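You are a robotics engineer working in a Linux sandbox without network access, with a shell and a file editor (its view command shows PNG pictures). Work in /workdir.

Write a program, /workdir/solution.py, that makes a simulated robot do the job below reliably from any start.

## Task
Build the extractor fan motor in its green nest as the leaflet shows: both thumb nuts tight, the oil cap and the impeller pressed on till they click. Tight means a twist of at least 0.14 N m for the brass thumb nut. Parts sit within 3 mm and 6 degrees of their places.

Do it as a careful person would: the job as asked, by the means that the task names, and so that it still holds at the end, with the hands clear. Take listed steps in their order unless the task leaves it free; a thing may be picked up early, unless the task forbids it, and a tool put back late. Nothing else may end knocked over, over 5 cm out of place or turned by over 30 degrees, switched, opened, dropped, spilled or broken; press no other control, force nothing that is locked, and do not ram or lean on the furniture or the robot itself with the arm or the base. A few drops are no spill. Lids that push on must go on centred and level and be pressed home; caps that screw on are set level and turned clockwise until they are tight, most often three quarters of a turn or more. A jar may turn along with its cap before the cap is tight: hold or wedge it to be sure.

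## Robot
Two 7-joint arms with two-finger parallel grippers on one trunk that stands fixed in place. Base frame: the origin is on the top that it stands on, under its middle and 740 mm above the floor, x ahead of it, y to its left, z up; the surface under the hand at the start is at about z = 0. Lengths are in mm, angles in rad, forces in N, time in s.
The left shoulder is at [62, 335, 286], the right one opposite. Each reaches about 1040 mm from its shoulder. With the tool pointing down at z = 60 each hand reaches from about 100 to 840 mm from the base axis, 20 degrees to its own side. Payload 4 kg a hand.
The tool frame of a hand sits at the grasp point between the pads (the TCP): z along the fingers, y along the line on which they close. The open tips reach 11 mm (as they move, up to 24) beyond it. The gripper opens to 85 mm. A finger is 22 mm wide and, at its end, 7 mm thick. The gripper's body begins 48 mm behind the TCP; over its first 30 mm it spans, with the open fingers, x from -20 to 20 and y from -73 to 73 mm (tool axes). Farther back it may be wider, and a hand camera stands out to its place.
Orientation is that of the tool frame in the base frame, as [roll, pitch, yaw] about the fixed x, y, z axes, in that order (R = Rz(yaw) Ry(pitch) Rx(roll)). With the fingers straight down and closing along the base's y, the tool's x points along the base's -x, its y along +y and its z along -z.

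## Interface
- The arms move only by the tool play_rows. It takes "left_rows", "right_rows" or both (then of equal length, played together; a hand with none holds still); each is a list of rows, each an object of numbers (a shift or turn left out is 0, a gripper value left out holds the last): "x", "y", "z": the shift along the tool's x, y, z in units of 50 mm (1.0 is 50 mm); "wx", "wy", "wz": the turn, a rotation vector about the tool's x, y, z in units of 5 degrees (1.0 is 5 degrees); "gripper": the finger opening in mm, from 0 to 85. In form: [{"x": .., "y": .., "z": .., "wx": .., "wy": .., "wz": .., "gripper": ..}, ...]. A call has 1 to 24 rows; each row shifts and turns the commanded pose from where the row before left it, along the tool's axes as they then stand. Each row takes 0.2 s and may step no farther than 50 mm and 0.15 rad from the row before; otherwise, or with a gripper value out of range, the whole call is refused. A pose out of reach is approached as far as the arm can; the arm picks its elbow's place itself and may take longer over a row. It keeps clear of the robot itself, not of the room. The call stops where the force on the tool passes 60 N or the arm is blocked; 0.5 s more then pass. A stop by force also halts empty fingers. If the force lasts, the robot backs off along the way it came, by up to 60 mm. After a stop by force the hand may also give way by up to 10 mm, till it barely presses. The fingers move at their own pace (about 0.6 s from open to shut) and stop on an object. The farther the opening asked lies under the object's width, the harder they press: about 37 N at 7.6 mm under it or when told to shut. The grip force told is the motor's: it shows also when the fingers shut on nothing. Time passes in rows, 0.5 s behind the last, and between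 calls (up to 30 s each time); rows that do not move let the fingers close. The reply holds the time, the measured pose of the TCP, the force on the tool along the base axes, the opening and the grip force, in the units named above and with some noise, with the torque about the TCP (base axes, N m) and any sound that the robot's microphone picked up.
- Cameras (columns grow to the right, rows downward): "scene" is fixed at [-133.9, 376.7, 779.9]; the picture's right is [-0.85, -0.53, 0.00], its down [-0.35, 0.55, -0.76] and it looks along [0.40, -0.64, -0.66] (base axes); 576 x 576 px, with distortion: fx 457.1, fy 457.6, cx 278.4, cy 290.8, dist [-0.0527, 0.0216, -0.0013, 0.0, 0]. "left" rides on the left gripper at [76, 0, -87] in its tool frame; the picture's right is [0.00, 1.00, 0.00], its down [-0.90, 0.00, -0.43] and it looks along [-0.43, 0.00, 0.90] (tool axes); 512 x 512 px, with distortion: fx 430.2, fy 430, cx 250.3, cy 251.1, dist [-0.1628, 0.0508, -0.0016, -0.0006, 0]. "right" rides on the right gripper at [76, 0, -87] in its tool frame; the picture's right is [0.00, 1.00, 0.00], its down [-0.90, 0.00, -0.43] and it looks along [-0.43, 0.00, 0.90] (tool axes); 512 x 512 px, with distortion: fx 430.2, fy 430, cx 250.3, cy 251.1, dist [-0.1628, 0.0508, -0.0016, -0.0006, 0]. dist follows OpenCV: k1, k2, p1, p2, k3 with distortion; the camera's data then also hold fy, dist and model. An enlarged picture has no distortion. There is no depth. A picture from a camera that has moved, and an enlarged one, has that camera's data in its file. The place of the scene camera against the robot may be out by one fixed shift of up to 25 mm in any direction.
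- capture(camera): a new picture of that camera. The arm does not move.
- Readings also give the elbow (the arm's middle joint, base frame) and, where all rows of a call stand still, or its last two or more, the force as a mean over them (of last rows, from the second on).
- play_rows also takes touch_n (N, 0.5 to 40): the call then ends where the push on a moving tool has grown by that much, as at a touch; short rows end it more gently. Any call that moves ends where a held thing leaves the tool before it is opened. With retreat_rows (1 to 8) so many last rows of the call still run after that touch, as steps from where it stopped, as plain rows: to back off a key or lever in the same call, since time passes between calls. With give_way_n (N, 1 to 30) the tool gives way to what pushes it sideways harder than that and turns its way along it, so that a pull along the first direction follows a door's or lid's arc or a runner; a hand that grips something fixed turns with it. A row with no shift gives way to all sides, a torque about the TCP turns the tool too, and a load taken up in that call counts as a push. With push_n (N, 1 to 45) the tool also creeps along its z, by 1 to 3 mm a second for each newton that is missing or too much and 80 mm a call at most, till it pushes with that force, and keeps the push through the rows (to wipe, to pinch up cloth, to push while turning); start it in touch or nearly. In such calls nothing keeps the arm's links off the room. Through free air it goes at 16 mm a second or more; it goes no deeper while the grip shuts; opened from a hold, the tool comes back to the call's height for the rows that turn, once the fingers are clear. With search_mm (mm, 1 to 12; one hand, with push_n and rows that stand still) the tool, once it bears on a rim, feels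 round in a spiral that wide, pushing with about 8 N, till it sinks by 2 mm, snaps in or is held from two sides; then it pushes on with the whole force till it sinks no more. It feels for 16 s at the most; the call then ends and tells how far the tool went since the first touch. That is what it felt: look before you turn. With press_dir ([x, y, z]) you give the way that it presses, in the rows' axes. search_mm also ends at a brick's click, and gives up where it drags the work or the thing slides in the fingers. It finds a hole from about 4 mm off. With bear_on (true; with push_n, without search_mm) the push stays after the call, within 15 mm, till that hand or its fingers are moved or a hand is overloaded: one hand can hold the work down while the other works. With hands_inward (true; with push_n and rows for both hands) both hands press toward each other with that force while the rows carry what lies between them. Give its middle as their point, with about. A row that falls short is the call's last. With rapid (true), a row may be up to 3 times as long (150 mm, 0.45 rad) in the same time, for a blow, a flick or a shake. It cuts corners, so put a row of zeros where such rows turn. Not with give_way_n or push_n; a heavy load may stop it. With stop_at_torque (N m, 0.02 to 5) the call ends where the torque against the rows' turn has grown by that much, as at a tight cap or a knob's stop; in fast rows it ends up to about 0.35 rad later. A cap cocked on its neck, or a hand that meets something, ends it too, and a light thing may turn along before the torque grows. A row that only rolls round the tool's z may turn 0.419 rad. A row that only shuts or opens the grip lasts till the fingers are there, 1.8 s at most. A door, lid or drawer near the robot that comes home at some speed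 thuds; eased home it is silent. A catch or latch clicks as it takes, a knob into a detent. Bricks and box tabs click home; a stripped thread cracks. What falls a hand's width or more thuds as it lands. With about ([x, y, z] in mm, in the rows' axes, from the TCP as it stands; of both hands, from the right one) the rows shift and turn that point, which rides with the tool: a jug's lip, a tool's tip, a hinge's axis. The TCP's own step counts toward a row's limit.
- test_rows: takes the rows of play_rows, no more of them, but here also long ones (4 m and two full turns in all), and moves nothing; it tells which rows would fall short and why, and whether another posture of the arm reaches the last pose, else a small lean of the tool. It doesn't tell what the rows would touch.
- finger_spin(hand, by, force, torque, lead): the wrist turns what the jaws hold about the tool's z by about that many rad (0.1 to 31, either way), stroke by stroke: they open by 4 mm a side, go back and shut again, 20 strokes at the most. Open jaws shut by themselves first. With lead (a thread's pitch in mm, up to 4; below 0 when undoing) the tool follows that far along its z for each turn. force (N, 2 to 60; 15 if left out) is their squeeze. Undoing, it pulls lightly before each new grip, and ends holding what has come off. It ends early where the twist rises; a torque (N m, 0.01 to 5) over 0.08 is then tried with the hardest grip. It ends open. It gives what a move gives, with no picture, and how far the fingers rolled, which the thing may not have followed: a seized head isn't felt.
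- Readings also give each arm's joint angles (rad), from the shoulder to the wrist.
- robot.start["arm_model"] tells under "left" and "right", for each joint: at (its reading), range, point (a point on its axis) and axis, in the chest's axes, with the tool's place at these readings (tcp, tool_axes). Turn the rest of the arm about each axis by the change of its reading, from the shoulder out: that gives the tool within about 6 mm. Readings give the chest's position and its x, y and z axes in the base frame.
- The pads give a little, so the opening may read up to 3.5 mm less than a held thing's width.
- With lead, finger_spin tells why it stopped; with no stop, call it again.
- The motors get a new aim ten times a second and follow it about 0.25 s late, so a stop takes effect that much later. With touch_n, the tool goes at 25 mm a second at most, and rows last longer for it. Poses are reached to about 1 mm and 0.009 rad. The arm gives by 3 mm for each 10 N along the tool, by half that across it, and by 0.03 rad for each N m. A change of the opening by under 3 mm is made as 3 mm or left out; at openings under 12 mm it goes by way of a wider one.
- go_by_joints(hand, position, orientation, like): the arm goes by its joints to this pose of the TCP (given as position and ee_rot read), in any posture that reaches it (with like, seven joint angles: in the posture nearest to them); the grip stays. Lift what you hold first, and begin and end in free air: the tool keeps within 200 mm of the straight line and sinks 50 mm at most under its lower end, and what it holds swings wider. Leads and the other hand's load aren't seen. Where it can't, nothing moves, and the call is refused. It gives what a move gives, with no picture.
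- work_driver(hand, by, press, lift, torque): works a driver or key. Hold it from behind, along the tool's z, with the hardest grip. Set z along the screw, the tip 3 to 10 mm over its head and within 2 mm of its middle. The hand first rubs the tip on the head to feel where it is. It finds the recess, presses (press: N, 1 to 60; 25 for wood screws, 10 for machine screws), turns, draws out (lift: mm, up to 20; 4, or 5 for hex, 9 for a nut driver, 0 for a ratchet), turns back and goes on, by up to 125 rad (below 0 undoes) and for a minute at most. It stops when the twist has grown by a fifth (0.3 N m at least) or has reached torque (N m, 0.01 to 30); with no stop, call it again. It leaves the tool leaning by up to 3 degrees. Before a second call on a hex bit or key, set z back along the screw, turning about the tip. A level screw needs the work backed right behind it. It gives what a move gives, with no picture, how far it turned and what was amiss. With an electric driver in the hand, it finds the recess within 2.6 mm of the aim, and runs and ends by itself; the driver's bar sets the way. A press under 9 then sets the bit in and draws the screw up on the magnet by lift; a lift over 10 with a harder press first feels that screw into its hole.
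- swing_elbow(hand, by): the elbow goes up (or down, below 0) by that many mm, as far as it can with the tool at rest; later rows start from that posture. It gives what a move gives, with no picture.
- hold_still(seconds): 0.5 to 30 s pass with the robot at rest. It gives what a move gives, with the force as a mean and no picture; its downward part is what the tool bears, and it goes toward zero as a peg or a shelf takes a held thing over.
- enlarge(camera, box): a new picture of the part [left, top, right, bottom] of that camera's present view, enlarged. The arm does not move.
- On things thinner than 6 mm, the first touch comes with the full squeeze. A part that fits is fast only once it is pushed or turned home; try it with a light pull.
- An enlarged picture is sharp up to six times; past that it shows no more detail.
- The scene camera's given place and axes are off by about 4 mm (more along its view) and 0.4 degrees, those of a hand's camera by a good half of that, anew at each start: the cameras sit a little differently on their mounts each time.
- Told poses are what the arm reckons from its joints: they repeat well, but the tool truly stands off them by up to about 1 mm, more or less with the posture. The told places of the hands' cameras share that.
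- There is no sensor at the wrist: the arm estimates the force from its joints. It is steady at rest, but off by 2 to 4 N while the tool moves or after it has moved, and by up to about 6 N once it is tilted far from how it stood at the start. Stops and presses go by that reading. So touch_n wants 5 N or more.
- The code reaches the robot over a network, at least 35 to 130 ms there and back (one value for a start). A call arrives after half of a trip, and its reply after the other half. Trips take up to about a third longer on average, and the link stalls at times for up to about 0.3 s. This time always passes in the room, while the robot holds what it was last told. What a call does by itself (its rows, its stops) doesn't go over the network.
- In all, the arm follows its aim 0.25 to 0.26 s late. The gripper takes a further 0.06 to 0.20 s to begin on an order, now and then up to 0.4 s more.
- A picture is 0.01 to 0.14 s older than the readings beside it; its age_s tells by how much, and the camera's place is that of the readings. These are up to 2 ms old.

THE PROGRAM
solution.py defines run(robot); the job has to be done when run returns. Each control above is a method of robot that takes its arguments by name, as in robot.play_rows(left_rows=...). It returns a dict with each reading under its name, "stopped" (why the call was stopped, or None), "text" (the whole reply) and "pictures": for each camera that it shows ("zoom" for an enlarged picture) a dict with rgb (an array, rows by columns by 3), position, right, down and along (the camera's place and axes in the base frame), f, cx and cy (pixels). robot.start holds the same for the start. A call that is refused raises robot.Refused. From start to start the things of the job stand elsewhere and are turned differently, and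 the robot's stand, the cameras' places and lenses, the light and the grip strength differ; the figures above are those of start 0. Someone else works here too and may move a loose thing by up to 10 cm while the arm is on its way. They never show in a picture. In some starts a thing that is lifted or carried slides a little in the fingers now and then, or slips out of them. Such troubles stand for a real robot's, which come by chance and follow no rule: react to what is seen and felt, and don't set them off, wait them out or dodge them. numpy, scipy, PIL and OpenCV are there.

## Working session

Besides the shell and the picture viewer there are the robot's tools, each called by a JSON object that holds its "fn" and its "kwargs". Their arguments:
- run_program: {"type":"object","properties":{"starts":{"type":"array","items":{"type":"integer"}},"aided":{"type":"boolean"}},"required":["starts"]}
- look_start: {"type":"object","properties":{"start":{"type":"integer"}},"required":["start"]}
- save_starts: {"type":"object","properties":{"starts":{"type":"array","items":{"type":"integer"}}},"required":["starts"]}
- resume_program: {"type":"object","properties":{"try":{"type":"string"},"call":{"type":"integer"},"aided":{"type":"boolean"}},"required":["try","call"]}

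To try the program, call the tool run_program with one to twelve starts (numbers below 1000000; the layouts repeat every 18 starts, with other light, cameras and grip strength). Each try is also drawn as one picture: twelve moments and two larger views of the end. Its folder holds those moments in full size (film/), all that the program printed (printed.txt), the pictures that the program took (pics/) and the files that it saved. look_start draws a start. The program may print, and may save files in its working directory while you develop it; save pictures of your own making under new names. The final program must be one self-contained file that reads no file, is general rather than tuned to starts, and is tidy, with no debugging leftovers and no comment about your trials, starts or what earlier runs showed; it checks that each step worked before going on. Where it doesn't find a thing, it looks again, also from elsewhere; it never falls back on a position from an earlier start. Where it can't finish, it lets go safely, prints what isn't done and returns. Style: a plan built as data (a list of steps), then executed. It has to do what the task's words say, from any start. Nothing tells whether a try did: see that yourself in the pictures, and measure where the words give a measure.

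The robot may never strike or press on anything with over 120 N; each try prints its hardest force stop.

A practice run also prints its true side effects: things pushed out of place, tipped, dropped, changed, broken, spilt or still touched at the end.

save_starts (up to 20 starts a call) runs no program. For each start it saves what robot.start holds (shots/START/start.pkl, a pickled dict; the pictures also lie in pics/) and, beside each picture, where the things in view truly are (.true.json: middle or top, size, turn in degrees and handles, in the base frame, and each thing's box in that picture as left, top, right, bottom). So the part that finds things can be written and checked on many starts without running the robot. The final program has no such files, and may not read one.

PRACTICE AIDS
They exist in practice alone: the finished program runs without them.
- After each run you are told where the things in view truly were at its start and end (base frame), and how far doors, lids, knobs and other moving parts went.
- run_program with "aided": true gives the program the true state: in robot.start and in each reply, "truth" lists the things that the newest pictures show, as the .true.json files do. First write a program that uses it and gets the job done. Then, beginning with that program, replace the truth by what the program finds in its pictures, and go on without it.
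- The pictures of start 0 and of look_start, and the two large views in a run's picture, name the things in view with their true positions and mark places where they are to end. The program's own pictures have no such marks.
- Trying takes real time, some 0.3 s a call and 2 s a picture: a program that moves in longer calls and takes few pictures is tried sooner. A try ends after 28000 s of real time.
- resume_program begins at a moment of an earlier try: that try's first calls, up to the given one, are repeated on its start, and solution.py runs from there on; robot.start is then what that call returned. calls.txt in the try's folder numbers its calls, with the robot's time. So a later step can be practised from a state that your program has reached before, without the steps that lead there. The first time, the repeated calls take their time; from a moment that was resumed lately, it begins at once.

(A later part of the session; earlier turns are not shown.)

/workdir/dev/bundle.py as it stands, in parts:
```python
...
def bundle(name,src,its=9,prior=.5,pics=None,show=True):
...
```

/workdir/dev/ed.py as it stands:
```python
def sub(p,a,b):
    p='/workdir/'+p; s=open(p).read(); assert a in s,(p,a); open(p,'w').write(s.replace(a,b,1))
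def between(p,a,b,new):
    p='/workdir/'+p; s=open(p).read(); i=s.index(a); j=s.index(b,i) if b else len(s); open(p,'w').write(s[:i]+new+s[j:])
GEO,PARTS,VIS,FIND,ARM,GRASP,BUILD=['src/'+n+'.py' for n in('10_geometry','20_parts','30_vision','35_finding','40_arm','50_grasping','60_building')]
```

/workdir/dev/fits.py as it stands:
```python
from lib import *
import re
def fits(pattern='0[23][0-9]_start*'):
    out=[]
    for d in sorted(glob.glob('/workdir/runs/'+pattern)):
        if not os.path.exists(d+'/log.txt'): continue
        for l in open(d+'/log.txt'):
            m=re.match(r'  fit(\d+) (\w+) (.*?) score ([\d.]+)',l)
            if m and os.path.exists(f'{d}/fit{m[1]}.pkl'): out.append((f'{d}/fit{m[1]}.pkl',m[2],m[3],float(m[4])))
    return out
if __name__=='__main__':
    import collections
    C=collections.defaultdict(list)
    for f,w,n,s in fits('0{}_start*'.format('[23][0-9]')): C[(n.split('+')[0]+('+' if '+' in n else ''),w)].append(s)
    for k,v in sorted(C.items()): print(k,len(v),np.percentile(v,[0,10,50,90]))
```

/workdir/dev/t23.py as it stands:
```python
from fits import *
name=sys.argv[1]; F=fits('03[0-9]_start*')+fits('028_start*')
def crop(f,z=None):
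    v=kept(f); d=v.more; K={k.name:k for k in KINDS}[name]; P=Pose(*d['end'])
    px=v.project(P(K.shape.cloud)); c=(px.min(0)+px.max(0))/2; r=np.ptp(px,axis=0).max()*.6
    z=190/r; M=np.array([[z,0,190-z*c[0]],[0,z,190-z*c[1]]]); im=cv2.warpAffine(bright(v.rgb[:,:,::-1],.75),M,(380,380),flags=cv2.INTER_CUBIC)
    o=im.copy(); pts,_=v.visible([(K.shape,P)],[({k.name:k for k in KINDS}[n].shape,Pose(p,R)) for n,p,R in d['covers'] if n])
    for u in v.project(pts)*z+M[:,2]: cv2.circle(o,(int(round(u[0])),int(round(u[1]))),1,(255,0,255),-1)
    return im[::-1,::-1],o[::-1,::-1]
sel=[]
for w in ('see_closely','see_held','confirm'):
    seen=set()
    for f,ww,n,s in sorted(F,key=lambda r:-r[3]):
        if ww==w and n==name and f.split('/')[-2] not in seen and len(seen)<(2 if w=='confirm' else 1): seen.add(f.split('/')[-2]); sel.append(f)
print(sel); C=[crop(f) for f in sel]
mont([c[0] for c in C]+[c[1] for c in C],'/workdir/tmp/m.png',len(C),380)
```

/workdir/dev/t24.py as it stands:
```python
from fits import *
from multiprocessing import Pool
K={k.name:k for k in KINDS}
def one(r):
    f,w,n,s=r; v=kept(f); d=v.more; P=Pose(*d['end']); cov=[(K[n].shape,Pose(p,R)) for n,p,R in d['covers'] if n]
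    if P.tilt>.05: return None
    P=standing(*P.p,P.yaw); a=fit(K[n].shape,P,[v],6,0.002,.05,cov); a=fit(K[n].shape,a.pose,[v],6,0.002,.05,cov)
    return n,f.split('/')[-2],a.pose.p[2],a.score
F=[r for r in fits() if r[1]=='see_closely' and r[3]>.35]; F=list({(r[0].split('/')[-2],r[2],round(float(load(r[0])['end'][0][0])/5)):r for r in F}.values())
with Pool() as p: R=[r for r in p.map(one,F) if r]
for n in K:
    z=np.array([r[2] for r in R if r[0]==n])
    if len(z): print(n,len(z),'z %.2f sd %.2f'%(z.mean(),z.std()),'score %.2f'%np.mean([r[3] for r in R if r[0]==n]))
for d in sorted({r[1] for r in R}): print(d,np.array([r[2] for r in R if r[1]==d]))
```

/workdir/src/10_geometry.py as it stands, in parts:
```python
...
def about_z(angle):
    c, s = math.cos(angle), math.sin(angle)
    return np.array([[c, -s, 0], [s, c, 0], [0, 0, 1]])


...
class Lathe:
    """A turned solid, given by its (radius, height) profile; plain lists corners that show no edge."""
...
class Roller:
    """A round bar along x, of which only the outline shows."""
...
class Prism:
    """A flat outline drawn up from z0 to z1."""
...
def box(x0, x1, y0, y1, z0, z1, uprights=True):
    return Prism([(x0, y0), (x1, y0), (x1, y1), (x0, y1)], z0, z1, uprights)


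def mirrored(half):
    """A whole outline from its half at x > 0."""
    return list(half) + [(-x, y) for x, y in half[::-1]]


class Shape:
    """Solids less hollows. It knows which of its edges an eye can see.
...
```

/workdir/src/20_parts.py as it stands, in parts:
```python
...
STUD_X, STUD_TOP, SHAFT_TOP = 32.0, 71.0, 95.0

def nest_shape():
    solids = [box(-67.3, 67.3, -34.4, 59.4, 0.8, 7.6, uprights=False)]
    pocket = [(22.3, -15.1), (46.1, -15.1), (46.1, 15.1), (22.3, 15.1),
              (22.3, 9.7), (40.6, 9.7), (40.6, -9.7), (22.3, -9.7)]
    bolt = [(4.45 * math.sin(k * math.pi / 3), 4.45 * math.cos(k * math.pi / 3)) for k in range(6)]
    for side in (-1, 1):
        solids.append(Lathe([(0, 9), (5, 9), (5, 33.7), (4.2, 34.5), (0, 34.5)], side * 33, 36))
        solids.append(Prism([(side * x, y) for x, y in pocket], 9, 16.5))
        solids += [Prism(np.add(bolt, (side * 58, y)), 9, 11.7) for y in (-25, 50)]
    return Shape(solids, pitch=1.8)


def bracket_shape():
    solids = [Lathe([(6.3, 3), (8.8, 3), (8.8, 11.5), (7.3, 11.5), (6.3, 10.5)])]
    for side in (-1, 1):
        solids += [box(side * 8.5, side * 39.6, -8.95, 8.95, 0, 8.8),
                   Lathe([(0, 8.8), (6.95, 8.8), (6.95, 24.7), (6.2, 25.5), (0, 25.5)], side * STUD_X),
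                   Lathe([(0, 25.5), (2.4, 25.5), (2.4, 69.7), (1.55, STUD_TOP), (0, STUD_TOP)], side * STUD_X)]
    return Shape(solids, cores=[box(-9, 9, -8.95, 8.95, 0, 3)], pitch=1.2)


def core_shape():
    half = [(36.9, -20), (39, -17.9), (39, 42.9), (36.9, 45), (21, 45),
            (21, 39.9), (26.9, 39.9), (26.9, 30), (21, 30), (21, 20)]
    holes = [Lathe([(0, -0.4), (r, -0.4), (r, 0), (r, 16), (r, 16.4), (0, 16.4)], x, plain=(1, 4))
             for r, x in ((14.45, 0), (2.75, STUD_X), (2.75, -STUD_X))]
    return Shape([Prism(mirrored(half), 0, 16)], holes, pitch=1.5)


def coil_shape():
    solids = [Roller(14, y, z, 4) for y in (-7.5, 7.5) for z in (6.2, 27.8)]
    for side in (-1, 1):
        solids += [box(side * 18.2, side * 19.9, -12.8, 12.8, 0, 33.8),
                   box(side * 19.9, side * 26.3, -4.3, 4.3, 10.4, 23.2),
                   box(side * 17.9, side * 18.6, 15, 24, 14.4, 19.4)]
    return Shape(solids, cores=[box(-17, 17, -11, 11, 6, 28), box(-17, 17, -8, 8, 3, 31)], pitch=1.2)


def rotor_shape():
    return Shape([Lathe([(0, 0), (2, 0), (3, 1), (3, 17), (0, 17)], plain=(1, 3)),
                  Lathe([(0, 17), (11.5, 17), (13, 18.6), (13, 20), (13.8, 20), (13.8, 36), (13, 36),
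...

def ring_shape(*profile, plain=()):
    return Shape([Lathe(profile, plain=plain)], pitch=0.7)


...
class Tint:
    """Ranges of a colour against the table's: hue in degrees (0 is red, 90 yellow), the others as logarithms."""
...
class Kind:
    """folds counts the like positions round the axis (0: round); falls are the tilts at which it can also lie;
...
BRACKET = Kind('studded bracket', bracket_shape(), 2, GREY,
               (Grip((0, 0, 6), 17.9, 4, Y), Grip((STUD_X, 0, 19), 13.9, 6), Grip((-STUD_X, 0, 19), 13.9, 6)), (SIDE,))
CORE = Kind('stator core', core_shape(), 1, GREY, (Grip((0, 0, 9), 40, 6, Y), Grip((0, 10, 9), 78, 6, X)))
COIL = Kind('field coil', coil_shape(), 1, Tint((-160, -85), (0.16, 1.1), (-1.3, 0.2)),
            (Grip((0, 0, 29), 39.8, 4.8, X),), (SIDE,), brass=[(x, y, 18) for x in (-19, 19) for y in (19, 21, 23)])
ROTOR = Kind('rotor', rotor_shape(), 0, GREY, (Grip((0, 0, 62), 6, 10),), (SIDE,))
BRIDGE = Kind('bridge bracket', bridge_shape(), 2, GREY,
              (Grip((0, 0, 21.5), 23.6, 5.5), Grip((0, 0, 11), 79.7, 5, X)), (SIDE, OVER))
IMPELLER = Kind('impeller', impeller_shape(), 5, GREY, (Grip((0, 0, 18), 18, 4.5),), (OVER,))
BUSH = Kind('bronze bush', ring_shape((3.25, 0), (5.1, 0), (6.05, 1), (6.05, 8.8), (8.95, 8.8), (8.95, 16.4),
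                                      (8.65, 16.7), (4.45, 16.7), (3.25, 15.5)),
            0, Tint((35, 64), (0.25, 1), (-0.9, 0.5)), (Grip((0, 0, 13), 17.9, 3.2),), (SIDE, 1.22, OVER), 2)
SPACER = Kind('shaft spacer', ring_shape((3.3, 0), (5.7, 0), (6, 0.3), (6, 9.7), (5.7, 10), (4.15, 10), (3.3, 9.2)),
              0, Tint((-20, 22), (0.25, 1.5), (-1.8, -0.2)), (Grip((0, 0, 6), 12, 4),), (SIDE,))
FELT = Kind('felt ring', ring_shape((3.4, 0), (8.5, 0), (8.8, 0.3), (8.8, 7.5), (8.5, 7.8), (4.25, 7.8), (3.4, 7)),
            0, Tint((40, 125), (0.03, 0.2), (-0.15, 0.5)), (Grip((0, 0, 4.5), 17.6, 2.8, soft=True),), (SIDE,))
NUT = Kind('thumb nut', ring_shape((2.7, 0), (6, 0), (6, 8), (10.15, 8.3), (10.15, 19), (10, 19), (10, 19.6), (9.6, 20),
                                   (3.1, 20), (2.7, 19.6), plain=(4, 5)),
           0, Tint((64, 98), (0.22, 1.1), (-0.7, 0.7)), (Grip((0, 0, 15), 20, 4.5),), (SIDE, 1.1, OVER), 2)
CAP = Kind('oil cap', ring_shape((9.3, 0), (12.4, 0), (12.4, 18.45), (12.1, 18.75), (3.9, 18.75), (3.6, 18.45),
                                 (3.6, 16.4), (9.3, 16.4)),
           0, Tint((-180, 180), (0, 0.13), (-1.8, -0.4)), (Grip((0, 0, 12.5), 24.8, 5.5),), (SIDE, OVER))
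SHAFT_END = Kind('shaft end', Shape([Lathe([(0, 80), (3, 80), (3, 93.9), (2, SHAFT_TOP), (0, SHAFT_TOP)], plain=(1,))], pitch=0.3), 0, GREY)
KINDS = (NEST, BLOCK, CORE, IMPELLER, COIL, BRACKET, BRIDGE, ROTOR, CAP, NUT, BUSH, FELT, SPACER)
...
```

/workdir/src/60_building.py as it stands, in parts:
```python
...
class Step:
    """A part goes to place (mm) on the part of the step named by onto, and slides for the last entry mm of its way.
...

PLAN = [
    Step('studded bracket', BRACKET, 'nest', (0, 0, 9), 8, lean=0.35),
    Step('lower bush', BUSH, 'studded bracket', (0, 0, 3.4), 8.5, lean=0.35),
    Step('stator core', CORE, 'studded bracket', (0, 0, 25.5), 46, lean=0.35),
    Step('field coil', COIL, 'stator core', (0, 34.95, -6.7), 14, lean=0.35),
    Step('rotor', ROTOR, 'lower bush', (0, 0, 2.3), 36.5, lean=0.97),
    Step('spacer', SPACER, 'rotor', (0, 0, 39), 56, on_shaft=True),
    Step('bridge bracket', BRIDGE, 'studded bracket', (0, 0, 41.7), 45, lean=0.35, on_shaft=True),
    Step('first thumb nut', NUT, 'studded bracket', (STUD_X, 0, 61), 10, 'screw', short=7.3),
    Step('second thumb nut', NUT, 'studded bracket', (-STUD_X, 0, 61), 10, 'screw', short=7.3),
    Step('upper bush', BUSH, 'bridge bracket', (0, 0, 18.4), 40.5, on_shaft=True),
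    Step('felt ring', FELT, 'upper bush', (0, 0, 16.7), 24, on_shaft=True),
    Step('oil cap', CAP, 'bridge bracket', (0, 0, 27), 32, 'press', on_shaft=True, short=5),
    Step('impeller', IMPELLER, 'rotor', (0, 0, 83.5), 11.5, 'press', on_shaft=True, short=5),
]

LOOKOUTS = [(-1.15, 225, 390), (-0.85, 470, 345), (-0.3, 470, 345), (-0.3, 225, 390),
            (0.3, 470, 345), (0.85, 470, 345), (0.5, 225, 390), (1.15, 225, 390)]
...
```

```bash
cd /workdir/dev && cat > t25.py <<'EOF'
from bundle import *
bundle('oil cap','ring_shape((9.3, 0), ({12.5}, 0), ({12.5}, 18.7), ({12.2}, 19), ({3.95}, 19), ({3.65}, 18.7), ({3.65}, {17}), (9.3, {17}))')
bundle('studded bracket','''Shape([Lathe([({6.3}, 3), ({8.8}, 3), ({8.8}, {11.5}), ({7.3}, {11.5}), ({6.3}, {10.5})])]+[s for side in (-1,1) for s in [box(side * {8.5}, side * {39.6}, -{8.95}, {8.95}, 0, {8.8a}),
 Lathe([(0, {8.8a}), ({6.95}, {8.8a}), ({6.95}, {24.7}), ({6.2}, {25.5}), (0, {25.5})], side * {32}),Lathe([(0, {25.5}), ({2.4}, {25.5}), ({2.4}, {69.7}), ({1.55}, {71}), (0, {71})], side * {32})]],cores=[box(-9, 9, -8.95, 8.95, 0, 3)], pitch=1.2)''')
bundle('bridge bracket','''Shape([Lathe([({6.3}, 14), ({11.8}, {14}), ({11.8}, {27}), ({7.3}, {27}), ({6.3}, {26})])]+[s for side in (-1,1) for s in [Lathe([({2.9}, 0), ({7.85}, 0), ({7.85}, {19}), ({2.9}, {19})], side * {32}),box(side * 9, side * 28, -{6.4}, {6.4}, {12}, {18}, uprights=False)]])''')
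bundle('field coil','''Shape([Roller(14, y, z, {4}) for y in (-{7.5}, {7.5}) for z in ({6.2}, {27.8})]+[s for side in (-1,1) for s in [box(side * {18.2}, side * {19.9}, -{12.8}, {12.8}, {0.1}, {33.8}),box(side * {19.9}, side * {26.3}, -{4.3}, {4.3}, {10.4}, {23.2}),box(side * {17.9}, side * {18.6}, 15, {24}, {14.4}, {19.4})]],cores=[box(-17, 17, -11, 11, 6, 28), box(-17, 17, -8, 8, 3, 31)], pitch=1.2)''',its=14)
bundle('rotor','''Shape([Lathe([(0, 0), (2, 0), ({3}, 1), ({3}, {17}), (0, {17})], plain=(1, 3)),Lathe([(0, {17}), ({11.5}, {17}), ({13}, {18.6}), ({13}, {20}), ({13.8}, {20}), ({13.8}, {36}), ({13}, {36}),({13}, {37.4}), ({11.5}, {39}), (0, {39})], plain=(3, 6)),Lathe([(0, {39}), ({3}, {39}), ({3}, {93.9}), ({2}, {95}), (0, {95})])])''')
bundle('stator core','''Shape([Prism(mirrored([({36.9}, -{20}), ({39}, -{17.9}), ({39}, {42.9}), ({36.9}, {45}), ({21}, {45}),({21}, {39.9}), ({26.9}, {39.9}), ({26.9}, {30}), ({21}, {30}), ({21}, {20a})]), 0, {16})],[Lathe([(0, -0.4), (r, -0.4), (r, 0), (r, {16}), (r, 16.4), (0, 16.4)], x, plain=(1, 4)) for r, x in (({14.45}, 0), ({2.75}, 32), ({2.75}, -32))], pitch=1.5)''')
bundle('nest','''Shape([box(-{67.3}, {67.3}, -{34.4}, {59.4}, {0.8}, {7.6}, uprights=False)]+[s for side in (-1,1) for s in [Lathe([(0, {9}), ({5}, {9}), ({5}, {33.7}), ({4.2}, {34.5}), (0, {34.5})], side * {33}, {36}),Prism([(side * x, y) for x, y in [({22.3}, -{15.1}), ({46.1}, -{15.1}), ({46.1}, {15.1}), ({22.3}, {15.1}),({22.3}, {9.7}), ({40.6}, {9.7}), ({40.6}, -{9.7}), ({22.3}, -{9.7})]], {9}, {16.5})]+[Prism(np.add([({4.45} * math.sin(k * math.pi / 3), {4.45} * math.cos(k * math.pi / 3)) for k in range(6)], (side * {58}, y)), {9}, {11.7}) for y in (-{25}, {50})]], pitch=1.8)''',its=14,prior=1.0)
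bundle('impeller','''(lambda blades: Shape([Lathe([(0, 0), ({9}, 0), ({9}, {12.3}), ({9}, {22.5}), ({7.5}, {24}), (0, {24})], plain=(1,))], lines=[pair for b in blades for pair in zip(b, b[1:])]))([np.array([(7.3, -{3.4}, 1.6), (22.1, -{10.4}, {1.6}), (32.1, -{14}, {1.8}), ({40.6}, -9, {4}), ({42}, 0, {6.4}),({40.7}, 10, {9a}), (32.7, {14.6}, {10.8}), (24.3, {12.4}, {11.6}), (7.2, {3.9}, {10.9})]) @ about_z(k * 2 * math.pi / 5).T for k in range(5)])''')
EOF
time OMP_NUM_THREADS=1 python3 t25.py | cut -c1-900
```

```text
oil cap 11 {'see_closely': [0.76, 0.77], 'see_held': [0.7, 0.72], 'confirm': [0.78, 0.82]}
oil cap 11 {'see_closely': [0.76, 0.77], 'see_held': [0.72, 0.75], 'confirm': [0.76, 0.79]}
   12.5>12.49 12.2>12.24 3.95>3.94 3.65>3.69 17>17.44
   weak: 
studded bracket 49 {'see_closely': [0.53, 0.65], 'see_held': [0.57, 0.66], 'confirm': [0.64, 0.71], 'see_assembly': [0.63, 0.69]}
studded bracket 49 {'see_closely': [0.54, 0.66], 'see_held': [0.61, 0.67], 'confirm': [0.66, 0.72], 'see_assembly': [0.6, 0.71]}
   6.3>6.39 8.8>8.83 11.5>11.66 7.3>7.31 10.5>10.50 8.5>8.63 39.6>39.85 8.95>8.79 8.8a>8.90 6.95>6.91 24.7>24.77 6.2>6.23 25.5>25.81 32>31.98 2.4>2.40 69.7>69.36 1.55>1.47 71>70.84
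   weak: [39.8, 8.8, 4.4, 3.8]:0.42x6 [8.6, 8.8, 4.4, 3.8]:0.27x5 [39.8, -8.8, 4.4, 3.8]:0.44x8 [32.0, 0.0, 69.4, 2.4]:0.38x16 [8.6, -8.8, 4.4, 3.8]:0.30x4
bridge bracket 32 {'see_closely': [0.6, 0.66], 'see_held': [0.58, 0.63], 'confirm': [0.61, 0.68]}
bridge bracket 32 {'see_closely': [0.61, 0.66], 'see_held': [0.63, 0.66], 'confirm': [0.66, 0.69]}
   6.3>6.43 11.8>11.86 14>13.51 27>26.42 7.3>7.35 26>25.33 2.9>2.97 7.85>7.93 19>18.29 32>32.14 6.4>6.59 12>11.16 18>18.09
   weak: 
field coil 31 {'see_closely': [0.52, 0.56], 'see_held': [0.24, 0.35], 'confirm': [0.48, 0.5]}
field coil 31 {'see_closely': [0.58, 0.62], 'see_held': [0.25, 0.36], 'confirm': [0.54, 0.58]}
   4>3.93 7.5>7.71 6.2>6.75? 27.8>28.03? 18.2>18.26 19.9>20.13 12.8>12.61 0.1>0.66? 33.8>33.95? 26.3>26.26 4.3>4.24 10.4>9.54? 23.2>23.30? 17.9>17.94 18.6>18.89 24>24.74 14.4>14.49? 19.4>18.96?
   weak: [18.3, -0.0, 0.7, 12.0]:0.39x12 [18.3, 12.6, 17.3, 16.0]:0.34x43 [17.9, 19.9, 14.5, 4.3]:0.31x12 [17.9, 15.0, 16.7, 1.7]:0.18x5 [20.1, 12.6, 17.3, 16.0]:0.41x26
rotor 29 {'see_closely': [0.67, 0.72], 'see_held': [0.09, 0.64], 'confirm': [0.68, 0.73]}
rotor 29 {'see_closely': [0.67, 0.74], 'see_held': [0.14, 0.66], 'confirm': [0.7, 0.74]}
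   3>2.98 17>17.00? 11.5>11.49 13>13.06 18.6>18.00? 20>20.20? 13.8>13.94 36>35.99? 37.4>37.70? 39>39.06? 93.9>93.99? 2>2.00 95>94.99?
   weak: 
stator core 37 {'see_closely': [0.65, 0.73], 'see_held': [0.72, 0.76], 'confirm': [0.7, 0.76]}
stator core 37 {'see_closely': [0.67, 0.75], 'see_held': [0.73, 0.81], 'confirm': [0.7, 0.79]}
   36.9>36.30 20>19.99 39>39.03 17.9>17.00 42.9>42.99 45>45.07 21>20.97 39.9>39.99 26.9>26.95 30>30.03 20a>20.05 16>15.93 14.45>14.51 2.75>2.84
   weak: [36.4, 45.1, 8.0, 7.2]:0.27x6
nest 11 {'see_assembly': [0.61, 0.66]}
nest 11 {'see_assembly': [0.7, 0.74]}
   67.3>68.22? 34.4>35.15 59.4>59.94? 0.8>5.36? 7.6>6.72? 9>9.68? 5>4.98 33.7>34.14? 4.2>5.01 34.5>34.15? 33>33.19 36>36.05 22.3>22.36 15.1>15.31 46.1>46.38 9.7>9.54 40.6>41.34? 16.5>16.80? 4.45>4.41 58>58.35? 11.7>11.52? 25>25.44 50>50.22?
   weak: [33.2, 36.1, 9.7, 5.0]:0.43x17 [22.4, 9.5, 13.2, 2.7]:0.44x6 [22.4, 15.3, 13.2, 2.7]:0.39x6
impeller 9 {'see_closely': [0.67, 0.71], 'see_held': [0.52, 0.54], 'confirm': [0.65, 0.66]}
impeller 9 {'see_closely': [0.68, 0.72], 'see_held': [0.54, 0.54], 'confirm': [0.66, 0.67]}
   9>8.99 12.3>12.93? 22.5>22.56? 7.5>7.52 24>24.29? 3.4>3.54 10.4>10.54 1.6>1.61? 14>14.24 1.8>1.92? 40.6>41.17 4>4.08? 42>42.19 6.4>6.51? 40.7>40.96 9a>9.17? 14.6>14.52 10.8>11.10? 12.4>12.39 11.6>11.53? 3.9>3.74 10.9>11.33?
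   weak: [4.0, 31.3, 11.3, 3.9]:0.35x5 [2.8, 17.5, 11.4, 9.1]:0.44x10 [22.8, 30.9, 3.0, 4.9]:0.39x7 [29.2, -5.9, 1.8, 4.8]:0.42x7
real	0m34.000s
user	0m33.394s
sys	0m0.545s
```

```bash
cd /workdir && cat > dev/x.py <<'EOF'
from ed import *
between(PARTS,'def nest_shape','def ring_shape','''def nest_shape():
    solids = [box(-67.6, 67.6, -34.7, 59.6, 1, 8.5, uprights=False)]
    pocket = [(22.3, -15.2), (46.2, -15.2), (46.2, 15.2), (22.3, 15.2),
              (22.3, 9.6), (40.7, 9.6), (40.7, -9.6), (22.3, -9.6)]
    bolt = [(4.4 * math.sin(k * math.pi / 3), 4.4 * math.cos(k * math.pi / 3)) for k in range(6)]
    for side in (-1, 1):
        solids.append(Lathe([(0, 10), (5, 10), (5, 34.2), (4.2, 35), (0, 35)], side * 33, 36))
        solids.append(Prism([(side * x, y) for x, y in pocket], 10, 17.5))
        solids += [Prism(np.add(bolt, (side * 58, y)), 10, 12.5) for y in (-25, 50)]
    return Shape(solids, pitch=1.8)


def bracket_shape():
    solids = [Lathe([(6.4, 3), (8.85, 3), (8.85, 11.8), (7.3, 11.8), (6.4, 10.7)])]
    for side in (-1, 1):
        solids += [box(side * 8.6, side * 39.85, -8.8, 8.8, 0.1, 9, uprights=False),
                   Lathe([(0, 9), (6.92, 9), (6.92, 24.9), (6.23, 25.9), (0, 25.9)], side * STUD_X),
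                   Lathe([(0, 25.9), (2.4, 25.9), (2.4, 69.6), (1.5, STUD_TOP), (0, STUD_TOP)], side * STUD_X, plain=(2,))]
    return Shape(solids, cores=[box(-9, 9, -8.8, 8.8, 0, 3)], pitch=1.2)


def core_shape():
    half = [(36.3, -20), (39, -17), (39, 42.6), (36.3, 45), (21, 45),
            (21, 40), (27, 40), (27, 30), (21, 30), (21, 20)]
    holes = [Lathe([(0, -0.4), (r, -0.4), (r, 0), (r, 16), (r, 16.4), (0, 16.4)], x, plain=(1, 4))
             for r, x in ((14.5, 0), (2.83, STUD_X), (2.83, -STUD_X))]
    return Shape([Prism(mirrored(half), 0, 16)], holes, pitch=1.5)


def coil_shape():
    solids = [Roller(14, y, z, 4) for y in (-7.65, 7.65) for z in (6.4, 27.8)]
    for side in (-1, 1):
        solids += [box(side * 18.2, side * 20.05, -12.6, 12.6, 0.3, 33.8),
                   box(side * 20.05, side * 26.2, -4.25, 4.25, 9.8, 23.2),
                   box(side * 17.9, side * 18.8, 15, 24.7, 14.5, 19, uprights=False)]
    return Shape(solids, cores=[box(-17, 17, -11, 11, 6, 28), box(-17, 17, -8, 8, 3, 31)], pitch=1.2)


def rotor_shape():
    return Shape([Lathe([(0, 0), (2, 0), (3, 1), (3, 17), (0, 17)], plain=(1, 3)),
                  Lathe([(0, 17), (11.5, 17), (13.05, 18.3), (13.05, 20), (13.95, 20), (13.95, 36), (13.05, 36),
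                         (13.05, 37.7), (11.5, 39), (0, 39)], plain=(3, 6)),
                  Lathe([(0, 39), (3, 39), (3, 94), (2, SHAFT_TOP), (0, SHAFT_TOP)])])


def bridge_shape():
    solids = [Lathe([(6.4, 14), (11.82, 14), (11.82, 27), (7.32, 27), (6.4, 26)])]
    for side in (-1, 1):
        solids += [Lathe([(2.95, 0), (7.9, 0), (7.9, 19), (2.95, 19)], side * STUD_X),
                   box(side * 9, side * 28, -6.55, 6.55, 11.8, 18.6, uprights=False)]
    return Shape(solids)


def impeller_shape():
    blade = np.array([(7.3, -3.5, 1.6), (22.1, -10.5, 1.6), (32.1, -14.2, 1.9), (41.15, -9, 4.1), (42.2, 0, 6.5),
                      (40.95, 10, 9.1), (32.7, 14.5, 11), (24.3, 12.4, 11.5), (7.2, 3.75, 11.2)])
    blades = [blade @ about_z(k * 2 * math.pi / 5).T for k in range(5)]
    hub = Lathe([(0, 0), (9, 0), (9, 12.7), (9, 22.4), (7.5, 24), (0, 24)], plain=(1,))
    return Shape([hub], lines=[pair for b in blades for pair in zip(b, b[1:])],
                 screens=[Prism(b[:, :2], 2, 11) for b in blades])


''')
between(PARTS,"BUSH = Kind(","            0, Tint((35, 64)","""BUSH = Kind('bronze bush', ring_shape((3.25, 0), (5.1, 0), (6.1, 1), (6.1, 9.1), (9, 9.1), (9, 16.65),
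                                      (8.73, 17), (4.46, 17), (3.25, 15.8)),
""")
sub(PARTS,"ring_shape((3.3, 0), (5.7, 0), (6, 0.3), (6, 9.7), (5.7, 10), (4.15, 10), (3.3, 9.2))","ring_shape((3.35, 0), (5.75, 0), (6.02, 0.2), (6.02, 9.65), (5.75, 10), (4.17, 10), (3.35, 9.15))")
sub(PARTS,"ring_shape((3.4, 0), (8.5, 0), (8.8, 0.3), (8.8, 7.5), (8.5, 7.8), (4.25, 7.8), (3.4, 7))","ring_shape((3.45, 0), (8.6, 0), (8.83, 0.2), (8.83, 7.55), (8.58, 8), (4.28, 8), (3.45, 7.1))")
between(PARTS,"NUT = Kind(","           0, Tint((64, 98)","""NUT = Kind('thumb nut', ring_shape((2.9, 0), (6, 0), (6, 8), (10.06, 8.2), (10.06, 19), (9.97, 19), (9.97, 19.6),
                                   (9.71, 20), (3.15, 20), (2.9, 19.5), plain=(4, 5)),
""")
between(PARTS,"CAP = Kind(","           0, Tint((-180, 180), (0, 0.13), (-1.8","""CAP = Kind('oil cap', ring_shape((9.3, 0), (12.5, 0), (12.5, 18.7), (12.24, 19), (3.95, 19), (3.7, 18.7),
                                 (3.7, 17.3), (9.3, 17.3)),
""")
sub(PARTS,"(3, 93.9), (2, SHAFT_TOP), (0, SHAFT_TOP)], plain=(1,))]","(3, 94), (2, SHAFT_TOP), (0, SHAFT_TOP)], plain=(1,))]")
between(BUILD,"PLAN = [","LOOKOUTS","""PLAN = [
    Step('studded bracket', BRACKET, 'nest', (0, 0, 10), 8, lean=0.35),
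    Step('lower bush', BUSH, 'studded bracket', (0, 0, 3), 9, lean=0.35),
    Step('stator core', CORE, 'studded bracket', (0, 0, 26), 45.5, lean=0.35),
    Step('field coil', COIL, 'stator core', (0, 35, -7), 14, lean=0.35),
    Step('rotor', ROTOR, 'lower bush', (0, 0, 3), 36, lean=0.97),
    Step('spacer', SPACER, 'rotor', (0, 0, 39), 56, on_shaft=True),
    Step('bridge bracket', BRIDGE, 'studded bracket', (0, 0, 42), 45, lean=0.35, on_shaft=True),
    Step('first thumb nut', NUT, 'studded bracket', (STUD_X, 0, 61), 10, 'screw', short=7.3),
    Step('second thumb nut', NUT, 'studded bracket', (-STUD_X, 0, 61), 10, 'screw', short=7.3),
    Step('upper bush', BUSH, 'bridge bracket', (0, 0, 18), 41, on_shaft=True),
    Step('felt ring', FELT, 'upper bush', (0, 0, 17), 24, on_shaft=True),
    Step('oil cap', CAP, 'bridge bracket', (0, 0, 27), 32, 'press', on_shaft=True, short=5),
    Step('impeller', IMPELLER, 'rotor', (0, 0, 83), 12, 'press', on_shaft=True, short=5),
]

""")
EOF
cd dev && python3 x.py && OMP_NUM_THREADS=1 python3 t24.py | head -11 && cat > t25.py <<'EOF'
from bundle import *
bundle('nest','''Shape([box(-{67.6}, {67.6}, -{34.7}, {59.6}, {1.0}, {8.5}, uprights=False)]+[s for side in (-1,1) for s in [Lathe([(0, 10), ({5}, 10), ({5}, {34.2}), ({4.2}, {35}), (0, {35})], side * 33, 36),Prism([(side * x, y) for x, y in [({22.3}, -{15.2}), ({46.2}, -{15.2}), ({46.2}, {15.2}), ({22.3}, {15.2}),({22.3}, {9.6}), ({40.7}, {9.6}), ({40.7}, -{9.6}), ({22.3}, -{9.6})]], 10, {17.5})]+[Prism(np.add([({4.4} * math.sin(k * math.pi / 3), {4.4} * math.cos(k * math.pi / 3)) for k in range(6)], (side * 58, y)), 10, {12.5}) for y in (-25, 50)]], pitch=1.8)''',its=10,prior=.25)
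EOF
python3 t25.py; sed -i "s/for w in ('see_closely','see_held','confirm'):/for w in sys.argv[2:] or ('see_closely','see_held','confirm'):/; s/2 if w=='confirm' else 1/2 if w in('confirm','see_assembly') else 1/; s/380/SZ/g; s/190/(SZ\/2)/g; 2i SZ=int(os.environ.get('SZ',380))" t23.py; SZ=700 python3 t23.py nest see_assembly
```

```text
stator core 13 z 0.75 sd 0.36 score 0.74
impeller 3 z 0.96 sd 0.14 score 0.72
field coil 12 z 1.33 sd 0.30 score 0.63
studded bracket 14 z 0.43 sd 0.54 score 0.69
bridge bracket 10 z 0.46 sd 0.23 score 0.67
rotor 8 z 0.66 sd 0.46 score 0.74
oil cap 5 z 0.57 sd 0.16 score 0.78
thumb nut 12 z 0.57 sd 0.28 score 0.72
bronze bush 18 z 0.51 sd 0.32 score 0.82
felt ring 4 z 0.56 sd 0.07 score 0.73
shaft spacer 10 z 0.67 sd 0.21 score 0.87
nest 11 {'see_assembly': [0.66, 0.69]}
nest 11 {'see_assembly': [0.64, 0.73]}
   67.6>67.75 34.7>34.79 59.6>59.63 1.0>1.23? 8.5>7.97 5>4.90 34.2>34.48? 4.2>4.96 35>34.93? 22.3>22.34 15.2>15.26 46.2>46.08 9.6>9.50 40.7>41.07 17.5>17.56? 4.4>4.37 12.5>12.59?
   weak: [33.0, 36.0, 10.0, 4.9]:0.40x17 [22.3, 15.3, 13.8, 2.8]:0.41x5
['/workdir/runs/028_start23/fit007.pkl', '/workdir/runs/030_start20/fit006.pkl']
```

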